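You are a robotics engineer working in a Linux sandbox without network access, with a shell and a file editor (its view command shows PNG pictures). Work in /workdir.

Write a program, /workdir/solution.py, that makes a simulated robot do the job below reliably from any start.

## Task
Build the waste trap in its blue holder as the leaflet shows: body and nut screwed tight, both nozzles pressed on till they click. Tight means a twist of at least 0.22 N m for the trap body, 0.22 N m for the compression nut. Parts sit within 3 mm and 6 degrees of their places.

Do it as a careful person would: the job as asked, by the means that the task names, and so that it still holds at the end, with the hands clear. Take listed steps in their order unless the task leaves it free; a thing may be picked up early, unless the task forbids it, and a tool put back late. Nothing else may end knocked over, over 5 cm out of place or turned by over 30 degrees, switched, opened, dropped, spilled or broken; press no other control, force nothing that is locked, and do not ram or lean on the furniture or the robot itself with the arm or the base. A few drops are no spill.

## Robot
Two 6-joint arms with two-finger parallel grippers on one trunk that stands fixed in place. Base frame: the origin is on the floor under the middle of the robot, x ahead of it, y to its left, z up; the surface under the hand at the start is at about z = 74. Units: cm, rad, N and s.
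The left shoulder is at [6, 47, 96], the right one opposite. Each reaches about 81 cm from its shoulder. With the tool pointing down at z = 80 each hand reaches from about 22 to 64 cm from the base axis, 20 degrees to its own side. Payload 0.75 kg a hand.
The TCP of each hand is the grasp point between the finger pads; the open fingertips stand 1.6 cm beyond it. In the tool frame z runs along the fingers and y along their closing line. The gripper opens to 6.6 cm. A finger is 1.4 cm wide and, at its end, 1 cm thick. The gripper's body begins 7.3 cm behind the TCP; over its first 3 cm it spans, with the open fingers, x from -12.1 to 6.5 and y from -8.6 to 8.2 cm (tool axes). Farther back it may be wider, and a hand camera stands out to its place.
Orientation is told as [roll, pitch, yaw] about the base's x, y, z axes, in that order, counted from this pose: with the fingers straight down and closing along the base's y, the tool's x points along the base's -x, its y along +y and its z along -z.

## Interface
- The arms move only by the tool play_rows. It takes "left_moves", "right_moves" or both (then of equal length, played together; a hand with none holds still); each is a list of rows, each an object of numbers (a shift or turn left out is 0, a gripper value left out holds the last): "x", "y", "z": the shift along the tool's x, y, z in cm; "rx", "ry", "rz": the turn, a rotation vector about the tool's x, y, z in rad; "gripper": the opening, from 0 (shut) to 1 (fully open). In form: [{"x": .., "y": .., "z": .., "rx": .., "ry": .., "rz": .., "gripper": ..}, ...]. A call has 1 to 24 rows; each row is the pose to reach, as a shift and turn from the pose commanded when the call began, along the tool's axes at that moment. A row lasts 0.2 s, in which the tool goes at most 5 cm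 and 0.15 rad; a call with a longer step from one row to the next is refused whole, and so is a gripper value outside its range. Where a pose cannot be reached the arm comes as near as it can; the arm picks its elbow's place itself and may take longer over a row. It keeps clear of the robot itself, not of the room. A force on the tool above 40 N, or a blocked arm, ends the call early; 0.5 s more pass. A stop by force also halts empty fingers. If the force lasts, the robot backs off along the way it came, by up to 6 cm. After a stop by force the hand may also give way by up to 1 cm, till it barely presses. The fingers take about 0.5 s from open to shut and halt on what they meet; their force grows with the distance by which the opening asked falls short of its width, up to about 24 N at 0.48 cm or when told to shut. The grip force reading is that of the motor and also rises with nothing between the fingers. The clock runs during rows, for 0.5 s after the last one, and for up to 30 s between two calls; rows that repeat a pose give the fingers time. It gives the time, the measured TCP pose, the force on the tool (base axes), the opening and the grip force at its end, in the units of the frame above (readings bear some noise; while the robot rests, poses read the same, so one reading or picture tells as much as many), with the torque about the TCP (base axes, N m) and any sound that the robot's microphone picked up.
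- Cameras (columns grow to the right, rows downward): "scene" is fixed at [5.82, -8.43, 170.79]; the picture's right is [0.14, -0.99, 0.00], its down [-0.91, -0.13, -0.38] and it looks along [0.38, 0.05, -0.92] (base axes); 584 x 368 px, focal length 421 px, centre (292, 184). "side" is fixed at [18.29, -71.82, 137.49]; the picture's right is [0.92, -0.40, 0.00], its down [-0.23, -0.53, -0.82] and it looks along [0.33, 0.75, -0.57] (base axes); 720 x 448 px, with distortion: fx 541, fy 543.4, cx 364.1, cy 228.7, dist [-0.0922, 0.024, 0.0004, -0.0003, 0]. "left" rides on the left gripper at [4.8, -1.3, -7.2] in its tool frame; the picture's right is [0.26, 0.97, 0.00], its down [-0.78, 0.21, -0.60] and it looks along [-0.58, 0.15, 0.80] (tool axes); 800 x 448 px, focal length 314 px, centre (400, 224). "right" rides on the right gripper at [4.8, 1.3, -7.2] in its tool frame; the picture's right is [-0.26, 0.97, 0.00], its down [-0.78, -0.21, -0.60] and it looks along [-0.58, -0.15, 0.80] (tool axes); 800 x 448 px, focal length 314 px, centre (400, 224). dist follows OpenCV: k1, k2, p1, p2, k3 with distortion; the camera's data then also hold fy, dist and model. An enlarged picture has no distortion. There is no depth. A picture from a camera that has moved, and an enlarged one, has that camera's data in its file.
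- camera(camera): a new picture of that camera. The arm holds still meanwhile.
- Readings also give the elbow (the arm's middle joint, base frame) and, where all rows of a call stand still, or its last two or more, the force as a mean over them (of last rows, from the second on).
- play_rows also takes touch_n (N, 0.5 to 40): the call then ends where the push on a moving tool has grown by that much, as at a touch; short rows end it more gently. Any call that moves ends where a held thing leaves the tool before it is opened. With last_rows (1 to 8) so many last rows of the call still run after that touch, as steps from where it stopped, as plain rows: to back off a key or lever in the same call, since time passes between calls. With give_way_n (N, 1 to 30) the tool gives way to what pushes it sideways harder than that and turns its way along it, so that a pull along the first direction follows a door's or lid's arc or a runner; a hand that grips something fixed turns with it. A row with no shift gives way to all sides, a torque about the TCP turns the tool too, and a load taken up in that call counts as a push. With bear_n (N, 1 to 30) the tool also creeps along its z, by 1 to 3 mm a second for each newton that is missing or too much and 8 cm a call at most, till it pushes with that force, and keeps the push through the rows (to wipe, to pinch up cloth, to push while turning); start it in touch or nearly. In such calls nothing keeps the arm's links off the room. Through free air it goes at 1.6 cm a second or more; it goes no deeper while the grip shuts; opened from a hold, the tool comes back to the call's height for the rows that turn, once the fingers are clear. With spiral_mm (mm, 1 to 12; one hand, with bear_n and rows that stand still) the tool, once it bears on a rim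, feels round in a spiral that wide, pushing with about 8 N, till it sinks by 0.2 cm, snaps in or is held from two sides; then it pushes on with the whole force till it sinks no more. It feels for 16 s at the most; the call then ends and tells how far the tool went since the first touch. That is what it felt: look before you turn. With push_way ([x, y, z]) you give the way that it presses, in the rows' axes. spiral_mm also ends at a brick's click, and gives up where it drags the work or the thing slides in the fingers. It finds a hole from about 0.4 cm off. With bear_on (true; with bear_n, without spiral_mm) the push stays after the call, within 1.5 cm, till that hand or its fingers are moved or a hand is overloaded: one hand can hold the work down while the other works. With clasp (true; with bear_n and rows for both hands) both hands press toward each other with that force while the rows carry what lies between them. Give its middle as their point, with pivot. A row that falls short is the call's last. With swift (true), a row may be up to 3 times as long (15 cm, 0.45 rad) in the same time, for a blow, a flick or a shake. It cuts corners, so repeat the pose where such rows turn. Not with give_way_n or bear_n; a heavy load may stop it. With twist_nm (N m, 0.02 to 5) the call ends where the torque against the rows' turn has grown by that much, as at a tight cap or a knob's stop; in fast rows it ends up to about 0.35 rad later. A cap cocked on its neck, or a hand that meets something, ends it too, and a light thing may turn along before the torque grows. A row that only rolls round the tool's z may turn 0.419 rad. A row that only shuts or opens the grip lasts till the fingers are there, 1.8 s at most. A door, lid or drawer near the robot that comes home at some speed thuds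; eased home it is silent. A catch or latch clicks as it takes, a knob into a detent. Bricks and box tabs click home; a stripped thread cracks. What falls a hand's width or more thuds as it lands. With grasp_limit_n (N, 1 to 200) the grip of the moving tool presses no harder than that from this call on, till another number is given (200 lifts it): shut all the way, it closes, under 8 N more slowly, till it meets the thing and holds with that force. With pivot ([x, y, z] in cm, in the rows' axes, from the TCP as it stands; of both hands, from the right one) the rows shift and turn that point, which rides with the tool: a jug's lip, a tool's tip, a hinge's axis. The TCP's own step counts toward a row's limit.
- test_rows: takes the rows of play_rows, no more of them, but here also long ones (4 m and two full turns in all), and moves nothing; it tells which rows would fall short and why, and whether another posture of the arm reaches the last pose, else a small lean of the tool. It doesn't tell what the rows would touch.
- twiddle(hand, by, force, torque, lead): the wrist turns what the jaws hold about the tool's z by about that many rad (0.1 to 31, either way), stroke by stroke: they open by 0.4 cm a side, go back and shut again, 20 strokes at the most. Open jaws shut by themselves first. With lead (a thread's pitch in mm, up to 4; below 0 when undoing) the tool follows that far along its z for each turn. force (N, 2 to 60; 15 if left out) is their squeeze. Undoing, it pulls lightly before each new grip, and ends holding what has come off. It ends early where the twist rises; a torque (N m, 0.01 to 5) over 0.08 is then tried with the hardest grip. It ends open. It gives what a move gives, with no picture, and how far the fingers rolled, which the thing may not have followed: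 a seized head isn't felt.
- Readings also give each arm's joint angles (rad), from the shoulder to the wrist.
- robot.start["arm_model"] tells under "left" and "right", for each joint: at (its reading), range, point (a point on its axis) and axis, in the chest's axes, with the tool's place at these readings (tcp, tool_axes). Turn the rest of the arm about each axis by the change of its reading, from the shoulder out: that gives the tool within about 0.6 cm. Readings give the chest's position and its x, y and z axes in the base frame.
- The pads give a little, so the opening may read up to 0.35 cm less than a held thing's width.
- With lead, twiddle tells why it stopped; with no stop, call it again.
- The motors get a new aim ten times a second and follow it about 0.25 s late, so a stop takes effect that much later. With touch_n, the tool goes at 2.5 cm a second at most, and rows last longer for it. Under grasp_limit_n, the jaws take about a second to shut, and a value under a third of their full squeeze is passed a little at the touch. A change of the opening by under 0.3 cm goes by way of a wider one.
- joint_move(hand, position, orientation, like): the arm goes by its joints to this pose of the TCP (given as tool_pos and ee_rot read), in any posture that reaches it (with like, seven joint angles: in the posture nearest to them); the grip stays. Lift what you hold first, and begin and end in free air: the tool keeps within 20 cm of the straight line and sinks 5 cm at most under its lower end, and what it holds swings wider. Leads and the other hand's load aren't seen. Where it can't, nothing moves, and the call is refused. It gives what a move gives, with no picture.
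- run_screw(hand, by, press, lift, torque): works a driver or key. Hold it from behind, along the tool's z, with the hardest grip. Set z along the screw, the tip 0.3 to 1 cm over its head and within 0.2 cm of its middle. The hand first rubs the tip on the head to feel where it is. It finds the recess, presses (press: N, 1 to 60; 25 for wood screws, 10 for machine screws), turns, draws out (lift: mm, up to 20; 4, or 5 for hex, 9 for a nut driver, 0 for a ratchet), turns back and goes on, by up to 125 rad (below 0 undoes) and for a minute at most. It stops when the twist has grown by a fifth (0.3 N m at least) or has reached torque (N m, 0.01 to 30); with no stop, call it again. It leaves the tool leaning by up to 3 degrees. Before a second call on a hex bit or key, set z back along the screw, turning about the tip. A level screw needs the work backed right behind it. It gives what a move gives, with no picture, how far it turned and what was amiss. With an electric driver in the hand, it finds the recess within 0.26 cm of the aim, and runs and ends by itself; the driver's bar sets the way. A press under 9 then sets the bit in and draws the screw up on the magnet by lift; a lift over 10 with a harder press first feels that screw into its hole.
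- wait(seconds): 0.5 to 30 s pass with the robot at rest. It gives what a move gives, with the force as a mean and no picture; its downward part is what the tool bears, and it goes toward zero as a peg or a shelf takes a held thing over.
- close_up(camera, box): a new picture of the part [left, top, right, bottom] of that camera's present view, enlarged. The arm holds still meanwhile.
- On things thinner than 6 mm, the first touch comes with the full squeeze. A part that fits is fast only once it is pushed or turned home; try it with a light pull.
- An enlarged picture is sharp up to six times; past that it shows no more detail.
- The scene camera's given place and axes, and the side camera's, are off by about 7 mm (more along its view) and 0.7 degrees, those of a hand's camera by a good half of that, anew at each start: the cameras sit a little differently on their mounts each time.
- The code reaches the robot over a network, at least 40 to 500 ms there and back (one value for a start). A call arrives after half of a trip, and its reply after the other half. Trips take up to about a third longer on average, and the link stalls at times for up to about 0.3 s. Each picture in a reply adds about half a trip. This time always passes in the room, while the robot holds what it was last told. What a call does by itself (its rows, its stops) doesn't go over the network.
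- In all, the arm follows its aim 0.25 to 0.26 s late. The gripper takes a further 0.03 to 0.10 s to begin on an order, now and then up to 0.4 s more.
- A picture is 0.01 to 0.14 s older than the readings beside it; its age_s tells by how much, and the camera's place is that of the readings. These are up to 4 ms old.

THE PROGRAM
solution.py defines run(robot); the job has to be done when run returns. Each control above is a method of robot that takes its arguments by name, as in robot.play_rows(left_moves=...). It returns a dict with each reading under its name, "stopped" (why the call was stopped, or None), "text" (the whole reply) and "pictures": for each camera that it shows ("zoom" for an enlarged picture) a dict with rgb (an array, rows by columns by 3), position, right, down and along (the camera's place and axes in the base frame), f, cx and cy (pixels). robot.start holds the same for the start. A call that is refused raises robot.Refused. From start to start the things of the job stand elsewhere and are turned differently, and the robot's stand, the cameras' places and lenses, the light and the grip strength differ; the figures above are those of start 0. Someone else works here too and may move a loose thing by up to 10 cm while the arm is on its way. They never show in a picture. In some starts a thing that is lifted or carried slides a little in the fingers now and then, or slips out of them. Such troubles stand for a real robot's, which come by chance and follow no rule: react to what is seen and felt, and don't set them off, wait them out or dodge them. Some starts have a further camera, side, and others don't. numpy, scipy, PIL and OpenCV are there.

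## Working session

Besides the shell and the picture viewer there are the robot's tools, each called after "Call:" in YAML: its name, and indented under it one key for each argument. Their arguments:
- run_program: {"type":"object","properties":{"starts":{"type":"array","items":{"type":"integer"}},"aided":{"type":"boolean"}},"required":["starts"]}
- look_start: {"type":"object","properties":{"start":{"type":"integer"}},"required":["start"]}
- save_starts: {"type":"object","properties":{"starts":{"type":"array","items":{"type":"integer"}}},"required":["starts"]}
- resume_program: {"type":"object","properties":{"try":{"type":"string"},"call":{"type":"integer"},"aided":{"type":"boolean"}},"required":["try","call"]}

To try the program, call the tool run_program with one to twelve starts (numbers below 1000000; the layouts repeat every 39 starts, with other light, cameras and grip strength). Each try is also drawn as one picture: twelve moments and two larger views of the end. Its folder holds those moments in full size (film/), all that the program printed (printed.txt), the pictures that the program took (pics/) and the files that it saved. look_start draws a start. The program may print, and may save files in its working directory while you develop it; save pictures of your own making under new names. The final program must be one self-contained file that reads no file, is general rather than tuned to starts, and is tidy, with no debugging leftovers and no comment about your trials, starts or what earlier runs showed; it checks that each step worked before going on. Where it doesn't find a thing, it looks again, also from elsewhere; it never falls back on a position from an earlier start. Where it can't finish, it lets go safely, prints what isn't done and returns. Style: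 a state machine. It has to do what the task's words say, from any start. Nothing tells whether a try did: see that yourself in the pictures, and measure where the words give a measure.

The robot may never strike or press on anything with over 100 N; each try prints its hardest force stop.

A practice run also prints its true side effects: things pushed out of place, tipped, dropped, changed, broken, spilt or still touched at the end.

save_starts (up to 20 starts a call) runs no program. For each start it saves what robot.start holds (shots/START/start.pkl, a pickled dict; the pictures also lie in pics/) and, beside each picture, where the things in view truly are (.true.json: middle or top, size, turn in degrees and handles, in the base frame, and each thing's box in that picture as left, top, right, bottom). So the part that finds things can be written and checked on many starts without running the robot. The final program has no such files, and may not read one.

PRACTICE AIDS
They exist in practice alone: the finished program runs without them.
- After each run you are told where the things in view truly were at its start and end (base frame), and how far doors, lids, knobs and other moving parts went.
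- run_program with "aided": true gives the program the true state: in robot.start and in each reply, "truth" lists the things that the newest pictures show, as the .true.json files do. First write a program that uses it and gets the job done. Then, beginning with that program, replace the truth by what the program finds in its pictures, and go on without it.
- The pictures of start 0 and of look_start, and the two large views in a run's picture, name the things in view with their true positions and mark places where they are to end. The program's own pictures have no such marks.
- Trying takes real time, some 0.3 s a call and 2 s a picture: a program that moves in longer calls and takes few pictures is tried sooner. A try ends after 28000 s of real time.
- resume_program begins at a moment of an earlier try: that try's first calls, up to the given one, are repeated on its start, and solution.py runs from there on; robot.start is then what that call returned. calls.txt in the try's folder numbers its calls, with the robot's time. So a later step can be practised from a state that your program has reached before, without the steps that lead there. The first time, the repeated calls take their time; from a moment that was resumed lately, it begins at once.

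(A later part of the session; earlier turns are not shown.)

```bash
cd /workdir/dev; wc -l p*_*.py; cat pa_wrench.py
```

```text
   105 p0_head.py
   158 p1_solid.py
   289 p2_fit.py
    38 p3_steps.py
    81 p4_shapes.py
   226 p5_find.py
    55 p6_linkage.py
   204 p7_arm.py
   164 p8_room.py
   285 p9_plan.py
    75 pa_wrench.py
   493 pb_job.py
  2173 total
# ---------------------------------------------------------------- screwing

# The hand's pitch and the angle of its strokes, the handiest first.
SWINGS = ((0.0, 5.4), (0.3, 2.1), (0.5, 2.1))
# The rise that takes the fingertips over a part's top, and the torque that counts as tight.
CLEAR, TIGHT = 2.4, 0.38


class Wrench:
    """A hand that screws a part down in strokes. Angles count clockwise from a stroke's beginning.

    Where it reaches the part upright, its last joint alone turns. Farther out it leans back and swings round it."""

    def __init__(self, arm, part):
        self.arm, self.part, self.bearing = arm, part, arm.linkage.bearing(part.middle)
        self.roll = -arm.linkage.sense * np.eye(6)[5]
        for self.pitch, self.stroke in SWINGS:
            if (q := arm.joints(self.place(0.0, CLEAR))) is not None and arm.linkage.allows(q, 0.1):
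                return
        raise Trouble("the thread is out of reach")

    @property
    def done(self):
        return wrap(self.bearing - heading(self.arm.tool.T @ pose(R=DOWN))) + self.stroke / 2

    def turned(self, T, angle):
        """The tool pose T turned about the part."""
        if not self.pitch and (q := self.arm.joints(T)) is not None:
            return self.arm.true(q + angle * self.roll)
        axis = pose(carry(self.part.T, UP * GRIPS[self.part.name][1]))
        return axis @ pose(R=rot_z(-angle)) @ inverse(axis) @ T

    def place(self, angle, rise=0.0):
        """The tool pose at that angle of a stroke, raised by so much."""
        hold = Hold(self.part.name, self.bearing - heading(self.part.T), self.pitch)
        T = self.part.T @ hold.T @ pose(PINCH * [1, 0, 0])
        return self.turned(shifted(T, rise * away(T)), angle - self.stroke / 2)

    def follow(self, poses, **options):
        path = [self.arm.joints(T) for T in poses]
        if any(q is None for q in path):
            raise Trouble("the thread is out of reach")
        return self.arm.play(path, **options)

    def swing_back(self):
        """Takes the open hand over the part to the stroke's beginning."""
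        self.arm.move(self.place(self.done, CLEAR), 0.6)
        self.follow(self.place(angle, CLEAR) for angle in np.linspace(self.done, 0, int(self.done / 0.1) + 2)[1:])

    def wind(self, angle, rate):
        """Turns the gripped part under a light push, and follows the thread. Tells whether the twist rose."""
        arm, feed = self.arm, THREAD_PITCH / (2 * np.pi)
        poses = [shifted(self.turned(arm.tool.T, turn), -UP * (0.3 + feed * turn))
                 for turn in np.linspace(0, angle, int(abs(angle) / rate) + 2)[1:]]
        return not self.follow(poses, touching=True, twist_nm=0.12 if angle > 0 else 1.0) or arm.torque > 0.2

    def tighten(self):
        """Adds torque in small steps of the last joint, and tells whether it has come up to tight."""
        arm = self.arm
        for _ in range(8):
            if arm.torque < TIGHT:
                arm.command([arm.q + arm.lead + 0.018 * self.roll] * 2)
        return arm.torque >= TIGHT

    def pull(self, brisk):
        """Makes one stroke, slowly beyond the angle brisk. Tells whether the part has come tight."""
        for _ in range(20):
            if (left := self.stroke - self.done) < 0.2:
                return False
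            angle, rate = (brisk - self.done, self.stroke / 45) if brisk - self.done > 0.5 else (0.8, 0.035)
            if self.wind(min(angle, left), rate) and self.tighten():
                return True
        raise Trouble(f"the {self.part.name} doesn't turn")
```

```bash
cd /workdir/dev; cat pb_job.py
```

```text
# ---------------------------------------------------------------- the job

SEEN, PATIENCE, SQUARINGS = 0.2, 10, 5


class Job:
    """The state machine. Each state does its piece of work, checks it, and returns the next state."""

    def __init__(self, robot):
        self.robot = robot
        self.arms = [Arm(robot, side) for side in ("left", "right")]
        self.room = Room(robot, self.arms)
        self.steps, self.setbacks, self.detours, self.fastened, self.squared = list(STEPS), 0, 0, False, 0
        self.way, self.part, self.arm = Transfer(0.0), None, None

    def run(self, state):
        while state is not None:
            try:
                state = state()
            except (Trouble, self.robot.Refused) as trouble:
                self.setback(trouble)
                state = self.recover if self.setbacks < PATIENCE + 4 else self.report

    def setback(self, reason):
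        """Counts a setback, and shuns the way that has led to it."""
        print(f"Setback: {reason}")
        self.setbacks += 1
        if self.way.arm:
            self.way.arm.shunned += self.way.ends

    # -------- where things are

    @property
    def step(self):
        return self.steps[0]

    @property
    def base(self):
        return self.room.named(self.step.base)[0]

    def place(self, height, yaw):
        """The pose of the present step's part with its foot at that height on its base."""
        return self.base.T @ pose((self.step.aside, 0, height), rot_z(yaw - heading(self.base.T)))

    def seating(self, part):
        """A part's pose, counted from the base's foot on the axis of the present step's seat."""
        return pose((-self.step.aside, 0, 0)) @ inverse(self.base.T) @ part.T

    def height(self):
        return self.seating(self.part)[2, 3]

    def entered(self, part):
        """Whether a part is at least in the mouth of the present step's seat."""
        T = self.seating(part)
        return (part.name == self.step.name and np.linalg.norm(T[:2, 3]) < 0.8 and lean(T) < 0.35
                and self.step.seat - 0.6 < T[2, 3] < self.step.entry + 0.15)

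    def needs_screwing(self):
        return self.step.fastening == "thread" and not self.fastened

    def home(self):
        """Whether the part sits as deep and as straight as pushing it can bring it."""
        if self.step.fastening == "click":
            return self.fastened
        deep = self.step.rest if self.needs_screwing() else self.step.seat
        return self.entered(self.part) and self.height() < deep + 0.25 and lean(self.seating(self.part)) < 0.1

    def skew(self, step, part):
        """By how much a part is turned from the nearest of a step's yaws."""
        return min(wrap(heading(part.T) - heading(self.room.holder.T) - np.array(step.yaws)), key=abs)

    def aim(self, height):
        """The tool pose that holds the part over its seat, with its foot at that height on its base."""
        return self.place(height, heading(self.way.goal)) @ inverse(self.part.local)

    def nearest_arm(self, point):
        return min(self.arms, key=lambda arm: np.linalg.norm(point - arm.linkage.shoulder))

    # -------- planning

    def planner(self, thing, others=None):
        return Planner(self.arms, self.room.holder, thing, self.room.obstacles(thing) if others is None else others)

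    def put_aside(self, thing, *shunned):
        return best_of(self.planner(thing).stagings(self.nearest_arm(self.base.middle).linkage.shoulder, *shunned))

    def make_room(self):
        """The transfer that takes a part away which the body's outlet would hit, or the grown trap box in."""
        room, levels = self.room, {"holder": 0.0}
        swept = [Thing("body", self.place(self.step.seat, yaw)) for yaw in TURNS]
        grown = room.obstacles(*room.spare())
        for step in STEPS:
            for thing in room.loose(step.name) if step.name != "body" else ():
                if (distance := np.linalg.norm(thing.middle - self.base.middle)) < 20:
                    may_lean = thing.name in RINGS and not thing.sure and distance < 14
                    later = self.planner(thing, grown).picks[0][0] - may_lean if gap(thing, swept) > 0.8 else -np.inf
                    if later < -1.0 and (way := self.put_aside(thing)).score > later + 0.4:
                        return way
            levels[step.name] = levels[step.base] + step.seat
            seated = pose(R=rot_z(ACROSS)) @ pose((step.aside, 0, levels[step.name]))
            grown.append(Thing(step.name, room.holder.T @ seated))
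        return None

    def unblock(self, thing, goals, shoulder):
        """The transfer that takes a part away which is in the way of the hand at a thing."""
        room = self.room
        free = self.planner(thing, room.obstacles(*room.spare())).plan(goals, shoulder)
        blockers = [other for other in room.spare() if free.arm and other is not thing and
                    pick_ease(free.arm, thing, free.hold, [other]) < pick_ease(free.arm, thing, free.hold, []) - 1]
        way = best_of(self.put_aside(other, thing.middle, carry(free.ends[0], -12 * UP)) for other in blockers)
        way.score = min(way.score, free.score) - DETOUR
        return way

    def plan(self):
        """Finds the next transfer: the part to its seat, or first it or another one to a free spot."""
        step, things, turn = self.step, self.room.loose(self.step.name), heading(self.room.holder.T)
        goals = [(0.0, self.place(step.rest, turn + yaw)) for yaw in step.yaws]
        shoulder, may_detour = self.nearest_arm(goals[0][1][:3, 3]).linkage.shoulder, self.detours < 6
        if entered := [thing for thing in things if self.entered(thing)]:
            skew = self.skew(step, entered[0]) if step.name in ("bottom", "pipe") else 0.0
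            way = self.planner(entered[0]).direct([(0.0, self.place(step.rest, heading(entered[0].T) - skew))])
        elif not (way := step.name == "body" and may_detour and self.make_room()):
            planners = [self.planner(thing) for thing in things]
            way = best_of(planner.direct(goals) for planner in planners)
            if way.score < AWKWARD and may_detour:
                way = best_of(planner.plan(goals, shoulder) for planner in planners)
            if way.score < AWKWARD - DETOUR and may_detour:
                way = best_of([way] + [self.unblock(thing, goals, shoulder) for thing in things])
        if not np.isfinite(way.score):
            raise Trouble(f"there is no way to grip the {step.name}")
        self.way, self.part, self.arm = way, way.thing, way.arm

    # -------- pieces of work that several states share

    def travel(self, arm, T=None):
        """Takes a hand to a pose, or home, clear of everything. The other hand goes home first."""
        for mover in sorted(self.arms, key=lambda other: other is arm):
            q = mover.joints(T) if mover is arm and T is not None else mover.home
            if q is None or not mover.linkage.allows(q):
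                raise Trouble("a place is out of reach")
            if np.abs(q - mover.q).max() > (0.1 if q is mover.home else 0.0):
                stops = route(mover, q, self.room.obstacles(mover.held))
                if stops is None:
                    raise Trouble("there is no clear way")
                mover.sweep(*stops)

    def sight(self, *doubt):
        """Looks at the resting part, and tells whether it is as known. If not, notes what the picture shows."""
        part, room = self.part, self.room
        if part.sure and self.entered(part):
            part.doubt(0.15, 0.15, 0.03, 0.05)
            self.regard(False)
            return True
        part.doubt(*doubt)
        view = room.look(self.arm, part)
        merit = room.pin(view, part)
        if merit < 0.35 or not part.sure and not self.entered(part):
            around = part.middle[:2] + np.array([[-1], [1]]) * (2 if merit > SEEN else 13)
            others = [thing for thing in room.in_sight() if thing is not part]
            score, found = find(view, part.name, *around, room.without(part), part.name in room.tumbled)
            if score > FOUND and agreement(view, found, others + [found]) > merit + 0.08:
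                room.things[room.things.index(part)], found.sure = found, True
                return False
        if merit < SEEN:
            room.things.remove(part)
            self.arm.shunned += self.way.ends[:1]
        part.sure = True
        return merit >= SEEN

    def face(self, thing):
        """Takes a hand to where its camera sees a part from near and aslant. Tells whether there is such a place."""
        arm = self.nearest_arm(thing.middle)
        self.part, self.arm = thing, arm
        for pitch, turn in itertools.product((0.55, 0.2), (0, 0.5, -0.5, 1.0, -1.0)):
            R = hand_axes(arm.linkage.bearing(thing.middle) + turn, pitch)
            T = pose(thing.middle - 10 * R[:, 2], R)
            if ease(arm, shifted(T, -2 * UP), OPEN, self.room.obstacles(), 4 * UP) > -0.8:
                self.travel(arm, T)
                return True
        return False

    def study(self, bottom):
        """Finds how the hexagon under the trap bottom is turned."""
        bottom.doubt(0.5, 0.05, 0.02, 0.01)
        view = self.room.look(self.arm, bottom)
        bottom.local = bottom.local @ pose(R=rot_z(hexagon_turn(view, bottom, self.room.in_sight())))

    def regard(self, with_seat):
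        """Looks at the part, and maybe at what it is built on. Gives the part's agreement with the picture."""
        room, bottom = self.room, self.room.named("bottom")[:1]
        stack = [thing for thing in bottom + [self.base] if with_seat and thing.built]
        for thing in stack:
            thing.doubt(*((0.1, 0.01, 0.006) if thing in bottom else (0.03, 0.01, 0.004)), 0.05)
        view = room.look(self.arm, self.part, *stack)
        if stack and self.base.name == "pipe":
            room.pin(view, self.base)
        return room.pin(view, self.part)

    def feel(self, with_seat=False):
        """Looks how the part sits in the fingers. On its way to the seat it must show clearly."""
        self.part.loosen(self.arm.tool.T @ pose(PINCH), [0.15, 0.05, 0.15, 0.01, 0.04, 0.04])
        if self.regard(with_seat) < 0.15 and not self.way.detour:
            raise Trouble(f"the {self.part.name} doesn't show between the fingers")

    def grip(self, width):
        """Shuts the fingers on the part, which centres and squares it between the pads."""
        arm, part = self.arm, self.part
        arm.stay(0.0)
        if abs(arm.opening + 0.1 - width) > 0.35:
            part.sure = False
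            raise Trouble(f"the fingers haven't got the {part.name} as they should")
        part.hang(arm.tool)
        arm.held, arm.held_width = part, width
        axis = part.local[:3, 2]
        middle = carry(part.local, UP * carry(inverse(part.local), PINCH))
        square = swing(axis, axis * [1, 0, 1])
        part.local = pose(middle * [1, 0, 1] - square @ middle, square) @ part.local

    def let_go(self, parent=None):
        """Takes the push off and opens the fingers a little."""
        arm = self.arm
        arm.play([arm.q], touching=True)
        self.part.hang(parent)
        arm.held = None
        arm.stay(min(arm.held_width + 0.8, OPEN))

    def over_tips(self, T):
        """How far the part's top stands above the fingertips at the tool pose T."""
        return carry(self.part.T, self.part.solid.corners)[:, 2].max() - carry(T, 1.6 * UP)[2]

    def withdraw(self):
        """Takes the fingers off the part. The robot halts a move once as the part leaves them."""
        arm = self.arm
        clear = shifted(arm.tool.T, (self.over_tips(arm.tool.T) + 2.5) * away(arm.tool.T))
        try:
            arm.move(clear, 0.7)
        except Trouble:
            arm.move(clear, 0.7)
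        arm.stay(OPEN)

    def lift(self):
        """Raises the held part a little, and right out of its seat."""
        rise = self.step.entry + 2.0 - self.height() if self.entered(self.part) else 2.0
        self.arm.move(shifted(self.arm.tool.T, rise * UP), 0.6)

    # -------- the states

    def survey(self):
        """Finds the things with the scene camera, and ties both hands to them."""
        room = self.room
        for arm in self.arms:
            arm.sweep(arm.home)
        room.holder, room.things = None, []
        view = room.overview()
        room.revise(view)
        for arm in self.arms:
            side = np.sign(arm.linkage.shoulder[1])
            aside = side * (24 - 4 * (self.setbacks % 3)) - room.holder.T[1, 3] / 2
            arm.sweep(arm.joints(self.lookout(arm, aside)))
        room.calibrate(view)
        return self.choose

    def lookout(self, arm, aside):
        point = self.room.holder.T[:3, 3] + (-12, aside, 28)
        return pose(point, hand_axes(arm.linkage.bearing(point), 0.33))

    def search(self):
        """Looks over the bench anew; for a part that is still missing, also with the hands' cameras."""
        room = self.room
        self.travel(self.arms[0])
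        room.revise(room.overview())
        for aside in (20, 4, -4, -20):
            if not room.loose(self.step.name):
                arm = self.arms[aside < 0]
                self.travel(arm, self.lookout(arm, aside))
                room.search(room.look(arm), self.step.name)
        if not room.loose(self.step.name):
            raise Trouble(f"the {self.step.name} is nowhere to be seen")
        return self.choose

    def choose(self):
        """Decides what to take next, and how. A pipe that can't be squared is left as it is."""
        if not self.steps or self.setbacks >= PATIENCE:
            return self.finish
        if not (things := self.room.loose(self.step.name)):
            return self.search
        if self.step is PIPE and self.squared and self.setbacks > 3 and self.entered(things[0]):
            self.part, self.squared = things[0], SQUARINGS
            return self.advance
        for thing in things:
            unknown = thing.name in self.room.tumbled and not thing.sure and not self.entered(thing)
            if unknown and self.face(thing) and not self.sight(0.8, 0.1, 0.05, 0.1):
                return self.rethink
            if thing.name == "bottom" and lean(thing.T) < 0.3 and self.face(thing):
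                self.study(thing)
        self.plan()
        return self.fetch

    def fetch(self):
        """Comes down on the part, looking twice on the way, and lifts it."""
        arm, part, hold = self.arm, self.part, self.way.hold
        others, back = self.room.obstacles(part), away(part.T @ hold.T)
        planned, turn = pick_ease(arm, part, hold, others), 0.02 if part.name == "bottom" else 0.1
        if ease(arm, shifted(part.T @ hold.T, 5 * back), OPEN, others, 0 * UP) < -1.0:
            arm.stay(hold.wide)
        self.travel(arm, shifted(part.T @ hold.T, 5 * back))
        if not self.sight(0.5, 0.05, 0.05, turn) or pick_ease(arm, part, hold, others) < planned - 0.7:
            return self.rethink
        arm.move(shifted(part.T @ hold.T, (self.over_tips(part.T @ hold.T) + 1) * back), 1.0, opening=hold.wide)
        if not self.sight(0.2, 0.03, 0.03, turn / 2):
            return self.rethink
        if self.step is not PIPE and self.entered(part) and self.home():
            self.withdraw()
            return self.advance
        arm.move(part.T @ hold.T, 0.5)
        arm.settle(part.T @ hold.T, PINCH, 0.12, 0.12, 4)
        if np.linalg.norm(arm.miss(part.T @ hold.T, PINCH)) > 0.5:
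            raise Trouble(f"the fingers don't get round the {part.name}")
        self.grip(hold.width)
        if self.entered(part):
            arm.move(self.aim(self.height()), 0.3, touching=True)
            return self.insert
        arm.move(shifted(arm.tool.T, 2.8 * UP), 0.7)
        self.feel()
        return self.set_down if self.way.detour else self.hover

    def rethink(self):
        """Plans anew, since the part isn't quite as it was thought to be."""
        self.setbacks += 0.5
        return self.choose

    def set_down(self):
        """Puts the part on a free spot of the table."""
        arm, part = self.arm, self.part
        self.detours += 1
        self.travel(arm, shifted(self.way.goal, 3 * UP) @ inverse(part.local))
        self.feel()
        arm.move(shifted(self.way.goal, 0.6 * UP) @ inverse(part.local), 0.7)
        for depth in (0.15, 0.3, 0.45, 0.6):
            arm.move(shifted(self.way.goal, -depth * UP) @ inverse(part.local), 0.25, touching=True)
            if part.T[2, 3] < self.way.goal[2, 3] + 0.08:
                break
        self.let_go()
        self.withdraw()
        part.local, part.sure = settled(part.name, part.T), lean(part.T) < 0.15
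        self.sight(0.3, 0.05, 0.03, 0.1)
        return self.choose

    def hover(self):
        """Brings the part over its seat, and measures both in one picture."""
        arm, entry = self.arm, self.step.entry
        self.travel(arm, self.aim(entry + 2.0))
        self.feel(True)
        arm.move(self.aim(entry + 1.1), 0.6)
        self.feel(True)
        arm.settle(self.aim(entry + 1.0), self.part.local[:3, 3], 0.08, 0.4, 3)
        return self.insert

    def insert(self):
        """Works the part down to its rest stroke by stroke, with a growing wobble where it sticks."""
        arm, step, stalls = self.arm, self.step, 0
        arm.clicked, arm.trim = False, np.zeros(6)
        while (height := self.height()) > step.rest + 0.12 and not (step.fastening == "click" and arm.clicked):
            if stalls == (2 if height < min(step.rest + 0.35, step.caught) else 5):
                return self.stuck
            if height < step.caught:
                depth = min(step.stride, height - step.rest + 0.35) + 0.25 * stalls
            else:
                depth = 0.5 + 0.1 * stalls
            arm.stroke(self.aim(height - depth), stalls)
            stalls = stalls + 1 if self.height() > height - 0.1 else 0
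        return self.press if step.fastening == "click" else self.release

    def stuck(self):
        """Looks at a part that goes no deeper. From a rim it is lifted, and now and then gripped anew."""
        self.feel(True)
        on_rim = self.height() > self.step.entry - 0.2 and np.linalg.norm(self.seating(self.part)[:2, 3]) > 0.2
        if self.height() < self.step.caught and not on_rim:
            return self.press if self.step.fastening == "click" else self.release
        self.lift()
        self.setback(f"the {self.part.name} doesn't go in")
        return self.hover if self.setbacks % 3 < 2 and self.setbacks < PATIENCE else self.recover

    def press(self):
        """Presses harder and harder till the part clicks."""
        for depth in np.arange(0.7, 3.0, 0.3):
            if not self.arm.clicked:
                self.arm.stroke(self.aim(self.height() - depth))
        return self.release

    def release(self):
        """Lets go of the part on its seat."""
        self.let_go(self.base)
        self.withdraw()
        self.fastened = self.fastened or self.step.fastening == "click" and self.arm.clicked
        return self.check

    def check(self):
        """Looks whether the part sits as it should. If not, it is taken in hand again."""
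        step, part = self.step, self.part
        height = step.seat if self.fastened else np.clip(part.local[2, 3], step.seat, step.entry)
        part.local = pose((step.aside, 0, height), rot_z(heading(part.local)))
        part.doubt(0.1, 0.3, 0.02, 0.1)
        if self.regard(True) < SEEN and not self.fastened:
            self.room.things.remove(part)
            self.room.tumbled.add(part.name)
            raise Trouble(f"the {part.name} isn't at its place")
        if not self.home():
            self.fastened = False
            self.setback(f"the {part.name} isn't home yet")
            return self.choose
        return self.advance

    def advance(self):
        """Goes on from a part that is in. A pipe that the work has turned is squared before the next step."""
        self.part.hang(self.base)
        if self.needs_screwing():
            return self.screw
        self.part.built = True
        self.steps.pop(0)
        self.setbacks, self.detours, self.fastened = 0, 0, False
        for arm in self.arms:
            arm.shunned.clear()
        for pipe in self.room.named("pipe"):
            askew = abs(self.skew(PIPE, pipe)) > (0.12 if self.steps[1:] else 0.035)
            if askew and pipe.built and self.squared < SQUARINGS:
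                pipe.built, self.squared = False, self.squared + 1
                self.steps.insert(0, PIPE)
        return self.choose

    def screw(self):
        """Turns the part down its thread stroke by stroke, slowly near the end, till it is tight."""
        step, part = self.step, self.part
        arm = self.arm = self.nearest_arm(part.middle)
        wrench, turned = Wrench(arm, part), 0.0
        self.travel(arm, wrench.place(0.0, CLEAR))
        while turned < 2 * THREAD_ANGLE:
            part.doubt(0.05, 0.15, 0.01, 0.2)
            self.room.look(arm, part)
            left = (self.height() - step.seat) / THREAD_PITCH * 2 * np.pi
            arm.settle(wrench.place(0.0), (0, 0, 0), 0.1, 0.2, 4)
            self.grip(GRIPS[part.name][0])
            if wrench.pull(max(min(left, THREAD_ANGLE - turned) - 1.5, left - 4)):
                if left - wrench.done < 9:
                    self.fastened = True
                    return self.release
                wrench.wind(0.2 - wrench.done, 0.05)
                raise Trouble(f"the {part.name} binds on its thread")
            turned += wrench.done
            self.let_go(self.base)
            arm.stay(OPEN)
            part.local = pose(UP * part.local[2, 3], rot_z(heading(part.local)))
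            wrench.swing_back()
        raise Trouble(f"the {part.name} doesn't get tight")

    def recover(self):
        """Frees the hand after a setback."""
        arm, room = self.arm, self.room
        if arm is None:
            return self.survey if self.setbacks < PATIENCE else self.report
        if arm.held and arm.opening < 0.5 * arm.held_width:
            arm.held.hang(None)
            arm.held.sure = False
            if not self.entered(arm.held):
                room.things.remove(arm.held)
                room.tumbled.add(arm.held.name)
            arm.held = None
        if arm.held and self.entered(arm.held) and self.height() < self.step.caught:
            return self.release
        if arm.held:
            self.lift()
            part, hold = arm.held, self.way.hold
            back = Transfer(HOPELESS, part, arm, hold, self.way.ends[0] @ inverse(hold.T), True)
            planner = Planner(self.arms, room.holder, part, room.obstacles(part), [(0.0, arm, hold)])
            self.way = best_of(planner.stagings(arm.linkage.shoulder) + [back])
            return self.set_down
        arm.stay(min(arm.opening + 1.5, OPEN))
        arm.move(shifted(arm.tool.T, 4 * away(arm.tool.T)), 0.8)
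        arm.stay(OPEN)
        return self.search if self.steps and self.setbacks < PATIENCE else self.finish

    def finish(self):
        self.travel(self.arms[0])
        return self.report

    def report(self):
        print("Not done: " + ", ".join(step.name for step in self.steps) if self.steps else "The trap is built.")


def run(robot):
    job = Job(robot)
    job.run(job.survey)
```

```bash
cd /workdir/dev; cat p7_arm.py; cat p3_steps.py; cat p0_head.py
```

```text
# ---------------------------------------------------------------- one arm with its hand and camera

OPEN = 6.6
# Half the dead band that friction gives each joint: the command must lead the joint by this much.
DEAD_BAND = np.array([0.002, 0.0135, 0.007, 0.003, 0.003, 0.002])
# How far the readings may be off: the six joints, the shoulder's place, and the hand on the wrist.
FAULT_SPREAD = np.array([0.008, 0.012, 0.012, 0.035, 0.035, 0.06, 0.4, 0.4, 0.4, 0.1, 0.1, 0.25, 0.005, 0.005, 0.02])
LOCAL_SPREAD = np.array([0.08, 0.08, 0.08, 0.004, 0.004, 0.004])


class Arm:
    """Moves one hand by true poses. Its pictures teach it how these differ from its readings."""

    def __init__(self, robot, side):
        self.robot, self.side = robot, side
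        self.held, self.held_width, self.clicked, self.shunned = None, 0.0, False, []
        self.linkage = Linkage(robot.start["arm_model"][side], np.array(robot.start["chest position"]))
        self.faults, self.fault_spread, self.local_fault = np.zeros(15), np.diag(FAULT_SPREAD ** 2), np.zeros(6)
        self.tool, self.lead, self.trim, self.gains = Frame(np.eye(4)), np.zeros(6), np.zeros(6), np.ones(3)
        self.fingers = [Frame(np.eye(4), self.tool, solid) for solid in FINGERS.values()]
        self.q = np.delete(robot.start[side + "_joint angles"], 2)
        self.fitted_at = self.q
        self.read(robot.start)
        self.mount = inverse(self.linkage.tool(self.q)) @ camera_pose(robot.start["pictures"][side])
        self.camera = Frame(self.mount, self.tool)
        self.home = self.joints(pose((24, np.sign(self.linkage.shoulder[1]) * 45, 106), DOWN))

    def model(self, q, faults):
        return shifted(self.linkage.tool(q + faults[:6]), faults[6:9]) @ untwist(faults[9:])

    def true(self, q):
        """The pose that the tool truly has when the joints read q."""
        return self.model(q, self.faults) @ untwist(self.local_fault)

    def joints(self, T):
        """The joint readings that put the tool truly at T, or None beyond reach."""
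        T = T @ inverse(untwist(self.faults[9:]) @ untwist(self.local_fault))
        q = self.linkage.solve(shifted(T, -self.faults[6:9]))
        return None if q is None else q - self.faults[:6]

    def note(self, reading):
        q = self.linkage.solve(reading)
        if q is not None:
            self.local_fault *= np.exp(-np.abs(q - self.q).max() / 0.4)
            self.q = q
        self.tool.local = self.true(self.q)

    def read(self, reply):
        value = {key[len(self.side) + 1:]: item for key, item in reply.items() if key.startswith(self.side + "_")}
        self.note(pose(value["tool_pos"], Rotation.from_euler("xyz", value["ee_rot"]).as_matrix() @ DOWN))
        self.opening, self.moment, self.reply = value["opening"], np.array(value["moment"]), reply
        for sign, finger in zip(FINGERS, self.fingers):
            finger.local = pose((0, sign * self.opening / 2, 0))

    def view(self):
        """A new picture from the hand's camera."""
        picture, before = self.robot.camera(camera=self.side)["pictures"][self.side], self.q
        self.note(camera_pose(picture) @ inverse(self.mount))
        self.lead = self.lead - (self.q - before)
        return View(picture, self.camera, self.gains)

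    def find_fingers(self, view):
        """Learns from the open fingers in a view how the camera truly sits on the hand."""
        self.camera.believe([0.3, 0.3, 0.4, 0.004, 0.004, 0.004])
        align(view, self.fingers, self.fingers, self.camera)
        fit([view], self.fingers, self.fingers, (8, 4, 2), [self.camera])
        self.camera.believe(None)

    def fault_slopes(self):
        here = inverse(self.model(self.q, self.faults))
        return np.column_stack([twist(here @ self.model(self.q, self.faults + step)) / 1e-4
                                for step in 1e-4 * np.eye(15)])

    def doubt(self):
        """Lets a fit move the tool as far as its true pose is still unknown."""
        slopes = self.fault_slopes()
        self.tool.local = self.model(self.q, self.faults)
        self.tool.believe(slopes @ self.fault_spread @ slopes.T + np.diag(LOCAL_SPREAD ** 2))
        self.tool.local = self.true(self.q)

    def learn(self):
        """Takes the fitted pose of the tool into the estimate of the readings' faults."""
        gain = self.fault_spread @ self.fault_slopes().T @ np.linalg.inv(self.tool.spread)
        self.faults = self.faults + gain @ self.tool.drift()
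        self.fault_spread = self.fault_spread + 0.7 * gain @ (self.tool.fitted_spread - self.tool.spread) @ gain.T
        self.local_fault, self.fitted_at = twist(inverse(self.model(self.q, self.faults)) @ self.tool.T), self.q

    def play(self, path, opening=None, touching=False, **options):
        """Follows joint readings row by row, with the command ahead of each joint by its dead band.

        In free air the command then falls back, so that the joints rest. In touch it stays as a push."""
        last, lead, wanted, commands = self.q, self.lead, np.clip(self.lead, -DEAD_BAND, DEAD_BAND), []
        for q in path:
            moving = np.abs(q - last) > 0.0015
            wanted, last = np.where(moving, np.sign(q - last) * DEAD_BAND, wanted), np.where(moving, q, last)
            lead = wanted if len(path) < 4 else lead + np.clip(wanted - lead, -0.008, 0.008)
            commands.append(q + lead)
        if path and not touching:
            commands += [commands[-1], commands[-1], path[-1]]
        before, through = self.q, self.command(commands, opening, **options)
        if not touching:
            self.lead = np.where(np.abs(self.q - before) > 0.002, 0.6, 0.0) * self.lead
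            if not through:
                raise Trouble(f"the {self.side} hand was stopped on its way")
        return through

    def command(self, commands, opening=None, **options):
        """Sends joint commands as they are, and tells whether they all ran."""
        for first in range(0, len(commands), 24):
            origin, part = inverse(self.linkage.tool(self.q + self.lead)), commands[first:first + 24]
            grip = {} if opening is None else {"gripper": min(opening / OPEN, 1.0)}
            rows = [dict(zip(("x", "y", "z", "rx", "ry", "rz"), twist(origin @ self.linkage.tool(q)).tolist()), **grip)
                    for q in part]
            self.send("play_rows", **{self.side + "_moves": rows}, **options)
            if self.reply["stopped"]:
                return False
            self.lead = part[-1] - self.q
        return True

    def send(self, control, **arguments):
        self.read(getattr(self.robot, control)(**arguments))
        self.lead = np.zeros(6)
        self.clicked = self.clicked or any(sound in self.reply["text"] for sound in ("click", "snap"))
        if self.held and self.opening < 0.5 * self.held_width:
            raise Trouble(f"the {self.held.name} has left the fingers")

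    @property
    def torque(self):
        """The torque of the last joint."""
        return abs(self.moment @ self.linkage.tool(self.q)[:3, 2])

    def stay(self, opening=None, rows=1, **options):
        """Holds the command as it is, and moves only the fingers."""
        aim, row = self.q + self.lead, {"x": 0.0} if opening is None else {"gripper": min(opening / OPEN, 1.0)}
        self.send("play_rows", **{self.side + "_moves": [row] * rows}, **options)
        self.lead = aim - self.q

    def line(self, T, pace):
        """Joint readings along the straight way to a true pose, as far as the arm reaches."""
        start, turn = self.tool.T, rot_log(self.tool.T[:3, :3].T @ T[:3, :3])
        shift, path = T[:3, 3] - start[:3, 3], []
        count = int(max(np.linalg.norm(shift) / pace, np.linalg.norm(turn) / min(0.06 * pace, 0.1))) + 1
        for share in np.arange(1, count + 1) / count:
            q = self.joints(pose(start[:3, 3] + share * shift, start[:3, :3] @ rot_exp(share * turn)))
            if q is None or not self.linkage.allows(q) or np.abs(q - (path[-1] if path else self.q)).max() > 1:
                break
            path.append(q)
        return path

    def move(self, T, pace=1.5, **options):
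        return self.play(self.line(T, pace), **options)

    def sweep(self, *stops):
        """Goes through joint readings by the direct way of the joints, starting and ending gently."""
        fine = np.vstack([self.q] + [np.linspace(a, b, int(np.abs(b - a).max() / 0.04) + 2)[1:]
                                     for a, b in zip((self.q, *stops), stops)])
        poses = [self.linkage.tool(q) for q in fine]
        steps = np.array([twist(inverse(a) @ b) for a, b in zip(poses, poses[1:])])
        rows = np.maximum(np.linalg.norm(steps[:, :3], axis=1) / 3.8, np.linalg.norm(steps[:, 3:], axis=1) / 0.115)
        gone = np.cumsum(rows) - rows / 2
        times = np.r_[0, np.cumsum(rows / np.minimum(0.25 + 0.3 * np.minimum(gone, rows.sum() - gone), 1))]
        ticks = np.linspace(0, times[-1], int(times[-1]) + 2)[1:]
        return self.play(list(np.column_stack([np.interp(ticks, times, angles) for angles in fine.T])))

    def miss(self, T, point):
        """How far a point of the tool is from where the pose T would put it."""
        return carry(self.tool.T, point) - carry(T, point)

    def settle(self, T, point, across, height, tries):
        """Corrects small errors of a point of the tool, at last by the light wrist joints alone.

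        A hand that is too low presses on nothing, so it gets twice the tries."""
        for attempt in range(2 * tries):
            miss, turn = self.miss(T, point), rot_log(self.tool.T[:3, :3] @ T[:3, :3].T)
            if attempt >= tries and miss[2] > -height:
                break
            if abs(miss[2]) > height or np.linalg.norm(miss[:2]) > 0.3 or np.linalg.norm(turn) > 0.025:
                self.move(T)
            elif np.linalg.norm(miss[:2]) > across:
                self.play([self.q + self.wrist_turn(-miss[:2], point)])
            else:
                break

    def stroke(self, T, wobble=0):
        """Pushes the held part toward the tool pose T. The wrist alone keeps its foot in line, and wobbles it."""
        foot, wrist = self.held.local[:3, 3], pose(-WRIST * UP)
        if (q := self.joints(T)) is None or np.abs(q - self.q).max() > 0.5:
            raise Trouble("the seat is out of reach")
        axis, path = unit(foot + WRIST * UP), [(self.q + q + self.trim) / 2, q + self.trim]
        turn = min(0.08 * wobble, 0.22, 0.04 / (np.linalg.norm(T[:2, :3] @ axis) + 0.01))
        for phase in np.arange(1, 12 if wobble else 0) * np.pi / 6:
            turned = T @ wrist @ pose(R=rot_exp(turn * np.sin(phase) * axis)) @ inverse(wrist)
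            aside = 0.22 * (wobble - 1) * np.array([np.cos(phase), np.sin(phase)])
            path.append(q + self.trim + wrap(self.joints(turned) - q).clip(-0.5, 0.5) + self.wrist_turn(aside, foot))
        self.play(path + [q + self.trim], touching=True)
        self.trim = np.clip(self.trim + self.wrist_turn(-0.8 * self.miss(T, foot)[:2], foot), -0.04, 0.04)

    def wrist_turn(self, shift, point):
        """The turn of the wrist that shifts a point of the tool sideways by that much."""
        turns = np.eye(6)[3:5]
        slopes = np.column_stack([self.miss(self.true(self.q - 0.001 * turn), point)[:2] / 0.001 for turn in turns])
        return np.linalg.solve(slopes.T @ slopes + 4 * np.eye(2), slopes.T @ shift) @ turns


# ---------------------------------------------------------------- what the leaflet shows

TURNS = np.arange(24) * np.pi / 12
THREAD_PITCH, THREAD_ANGLE = 0.31, 15.865
ACROSS = -np.pi / 2


class Step:
    """A part's place on its base, by the heights of its foot there.

    It meets the base at entry and may be let go below caught. The hand takes it down to rest, and it ends
    at seat. It may go in at any of the yaws, which are counted from the holder."""

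    def __init__(self, name, base, heights, aside=0.0, yaws=TURNS, stride=0.6, fastening=None):
        self.name, self.base, self.aside, self.yaws = name, base, aside, yaws
        self.entry, self.caught, self.rest, self.seat = heights
        self.stride, self.fastening = stride, fastening


PIPE = Step("pipe", "body", (8.55, 7.0, 4.0, 4.0), yaws=(ACROSS, -ACROSS), stride=1.0)
STEPS = (
    Step("bottom", "holder", (2.82, 2.4, 1.2, 1.2), yaws=TURNS[::4], stride=0.8),
    Step("catcher", "bottom", (5.6, 5.2, 2.1, 2.1), stride=0.9),
    Step("seal", "bottom", (5.6, 5.2, 4.0, 4.0)),
    Step("body", "bottom", (5.6, 5.48, 5.28, 4.5), yaws=(ACROSS + THREAD_ANGLE,), fastening="thread"),
    Step("cone", "body", (7.8, 7.95, 7.6, 7.42)),
    Step("nut", "body", (8.25, 7.6, 7.32, 6.47), fastening="thread"),
    PIPE,
    Step("valve", "pipe", (9.5, 9.2, 8.0, 8.0), aside=4.8),
    Step("valve", "pipe", (9.5, 9.2, 8.0, 8.0), aside=-4.8),
    Step("nozzle", "pipe", (10.8, 9.25, 9.0, 8.55), aside=4.8, fastening="click"),
    Step("nozzle", "pipe", (10.8, 9.25, 9.0, 8.55), aside=-4.8, fastening="click"),
    Step("washer", "pipe", (11.5, 11.38, 11.0, 10.77)),
)
# How high above its rest each part comes in from the side.
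LIFT = {step.name: step.entry + 2.0 - step.rest for step in STEPS}


"""Builds the waste trap in its holder, step by step as the leaflet shows.

Units are cm, rad, N and s. Poses are 4 x 4 matrices in the base frame unless said otherwise.
"""
import functools
import itertools

import cv2
import numpy as np
from scipy import ndimage
from scipy.spatial import ConvexHull
from scipy.spatial.transform import Rotation

TABLE = 74.0
UP = np.array([0.0, 0.0, 1.0])


class Trouble(Exception):
    """Something has not gone as it should."""


# ---------------------------------------------------------------- poses

def rot_x(a):
    c, s = np.cos(a), np.sin(a)
    return np.array([[1, 0, 0], [0, c, -s], [0, s, c]])


def rot_y(a):
    c, s = np.cos(a), np.sin(a)
    return np.array([[c, 0, s], [0, 1, 0], [-s, 0, c]])


def rot_z(a):
    c, s = np.cos(a), np.sin(a)
    return np.array([[c, -s, 0], [s, c, 0], [0, 0, 1]])


def rot_exp(w):
    return cv2.Rodrigues(np.array(w, float))[0]


def rot_log(R):
    return Rotation.from_matrix(R).as_rotvec()


def pose(p=(0, 0, 0), R=None):
    T = np.eye(4)
    T[:3, 3] = p
    if R is not None:
        T[:3, :3] = R
    return T


def inverse(T):
    return pose(-T[:3, :3].T @ T[:3, 3], T[:3, :3].T)


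def carry(T, points):
    return np.asarray(points, float) @ T[:3, :3].T + T[:3, 3]


def twist(T):
    """Shift and rotation vector of a pose, as six numbers."""
    return np.concatenate([T[:3, 3], rot_log(T[:3, :3])])


def untwist(x):
    return pose(x[:3], rot_exp(x[3:]))


def adjoint(T):
    """Carries a small shift and turn from the axes of the pose T into those of its parent."""
    R = T[:3, :3]
    return np.block([[R, np.cross(T[:3, 3], R.T).T], [np.zeros((3, 3)), R]])


def shifted(T, d):
    return pose(T[:3, 3] + d, T[:3, :3])


def unit(v):
    v = np.asarray(v, float)
    return v / (np.linalg.norm(v, axis=-1, keepdims=True) + 1e-12)


def wrap(a, period=2 * np.pi):
    return (a + period / 2) % period - period / 2


def swing(a, b):
    """The smallest rotation that takes direction a to direction b."""
    a, b = unit(a), unit(b)
    n = np.cross(a, b)
    return rot_exp(unit(n) * np.arctan2(np.linalg.norm(n), a @ b))


def heading(T):
    return np.arctan2(T[1, 0], T[0, 0])


def lean(T):
    return np.arccos(np.clip(T[2, 2], -1, 1))
```

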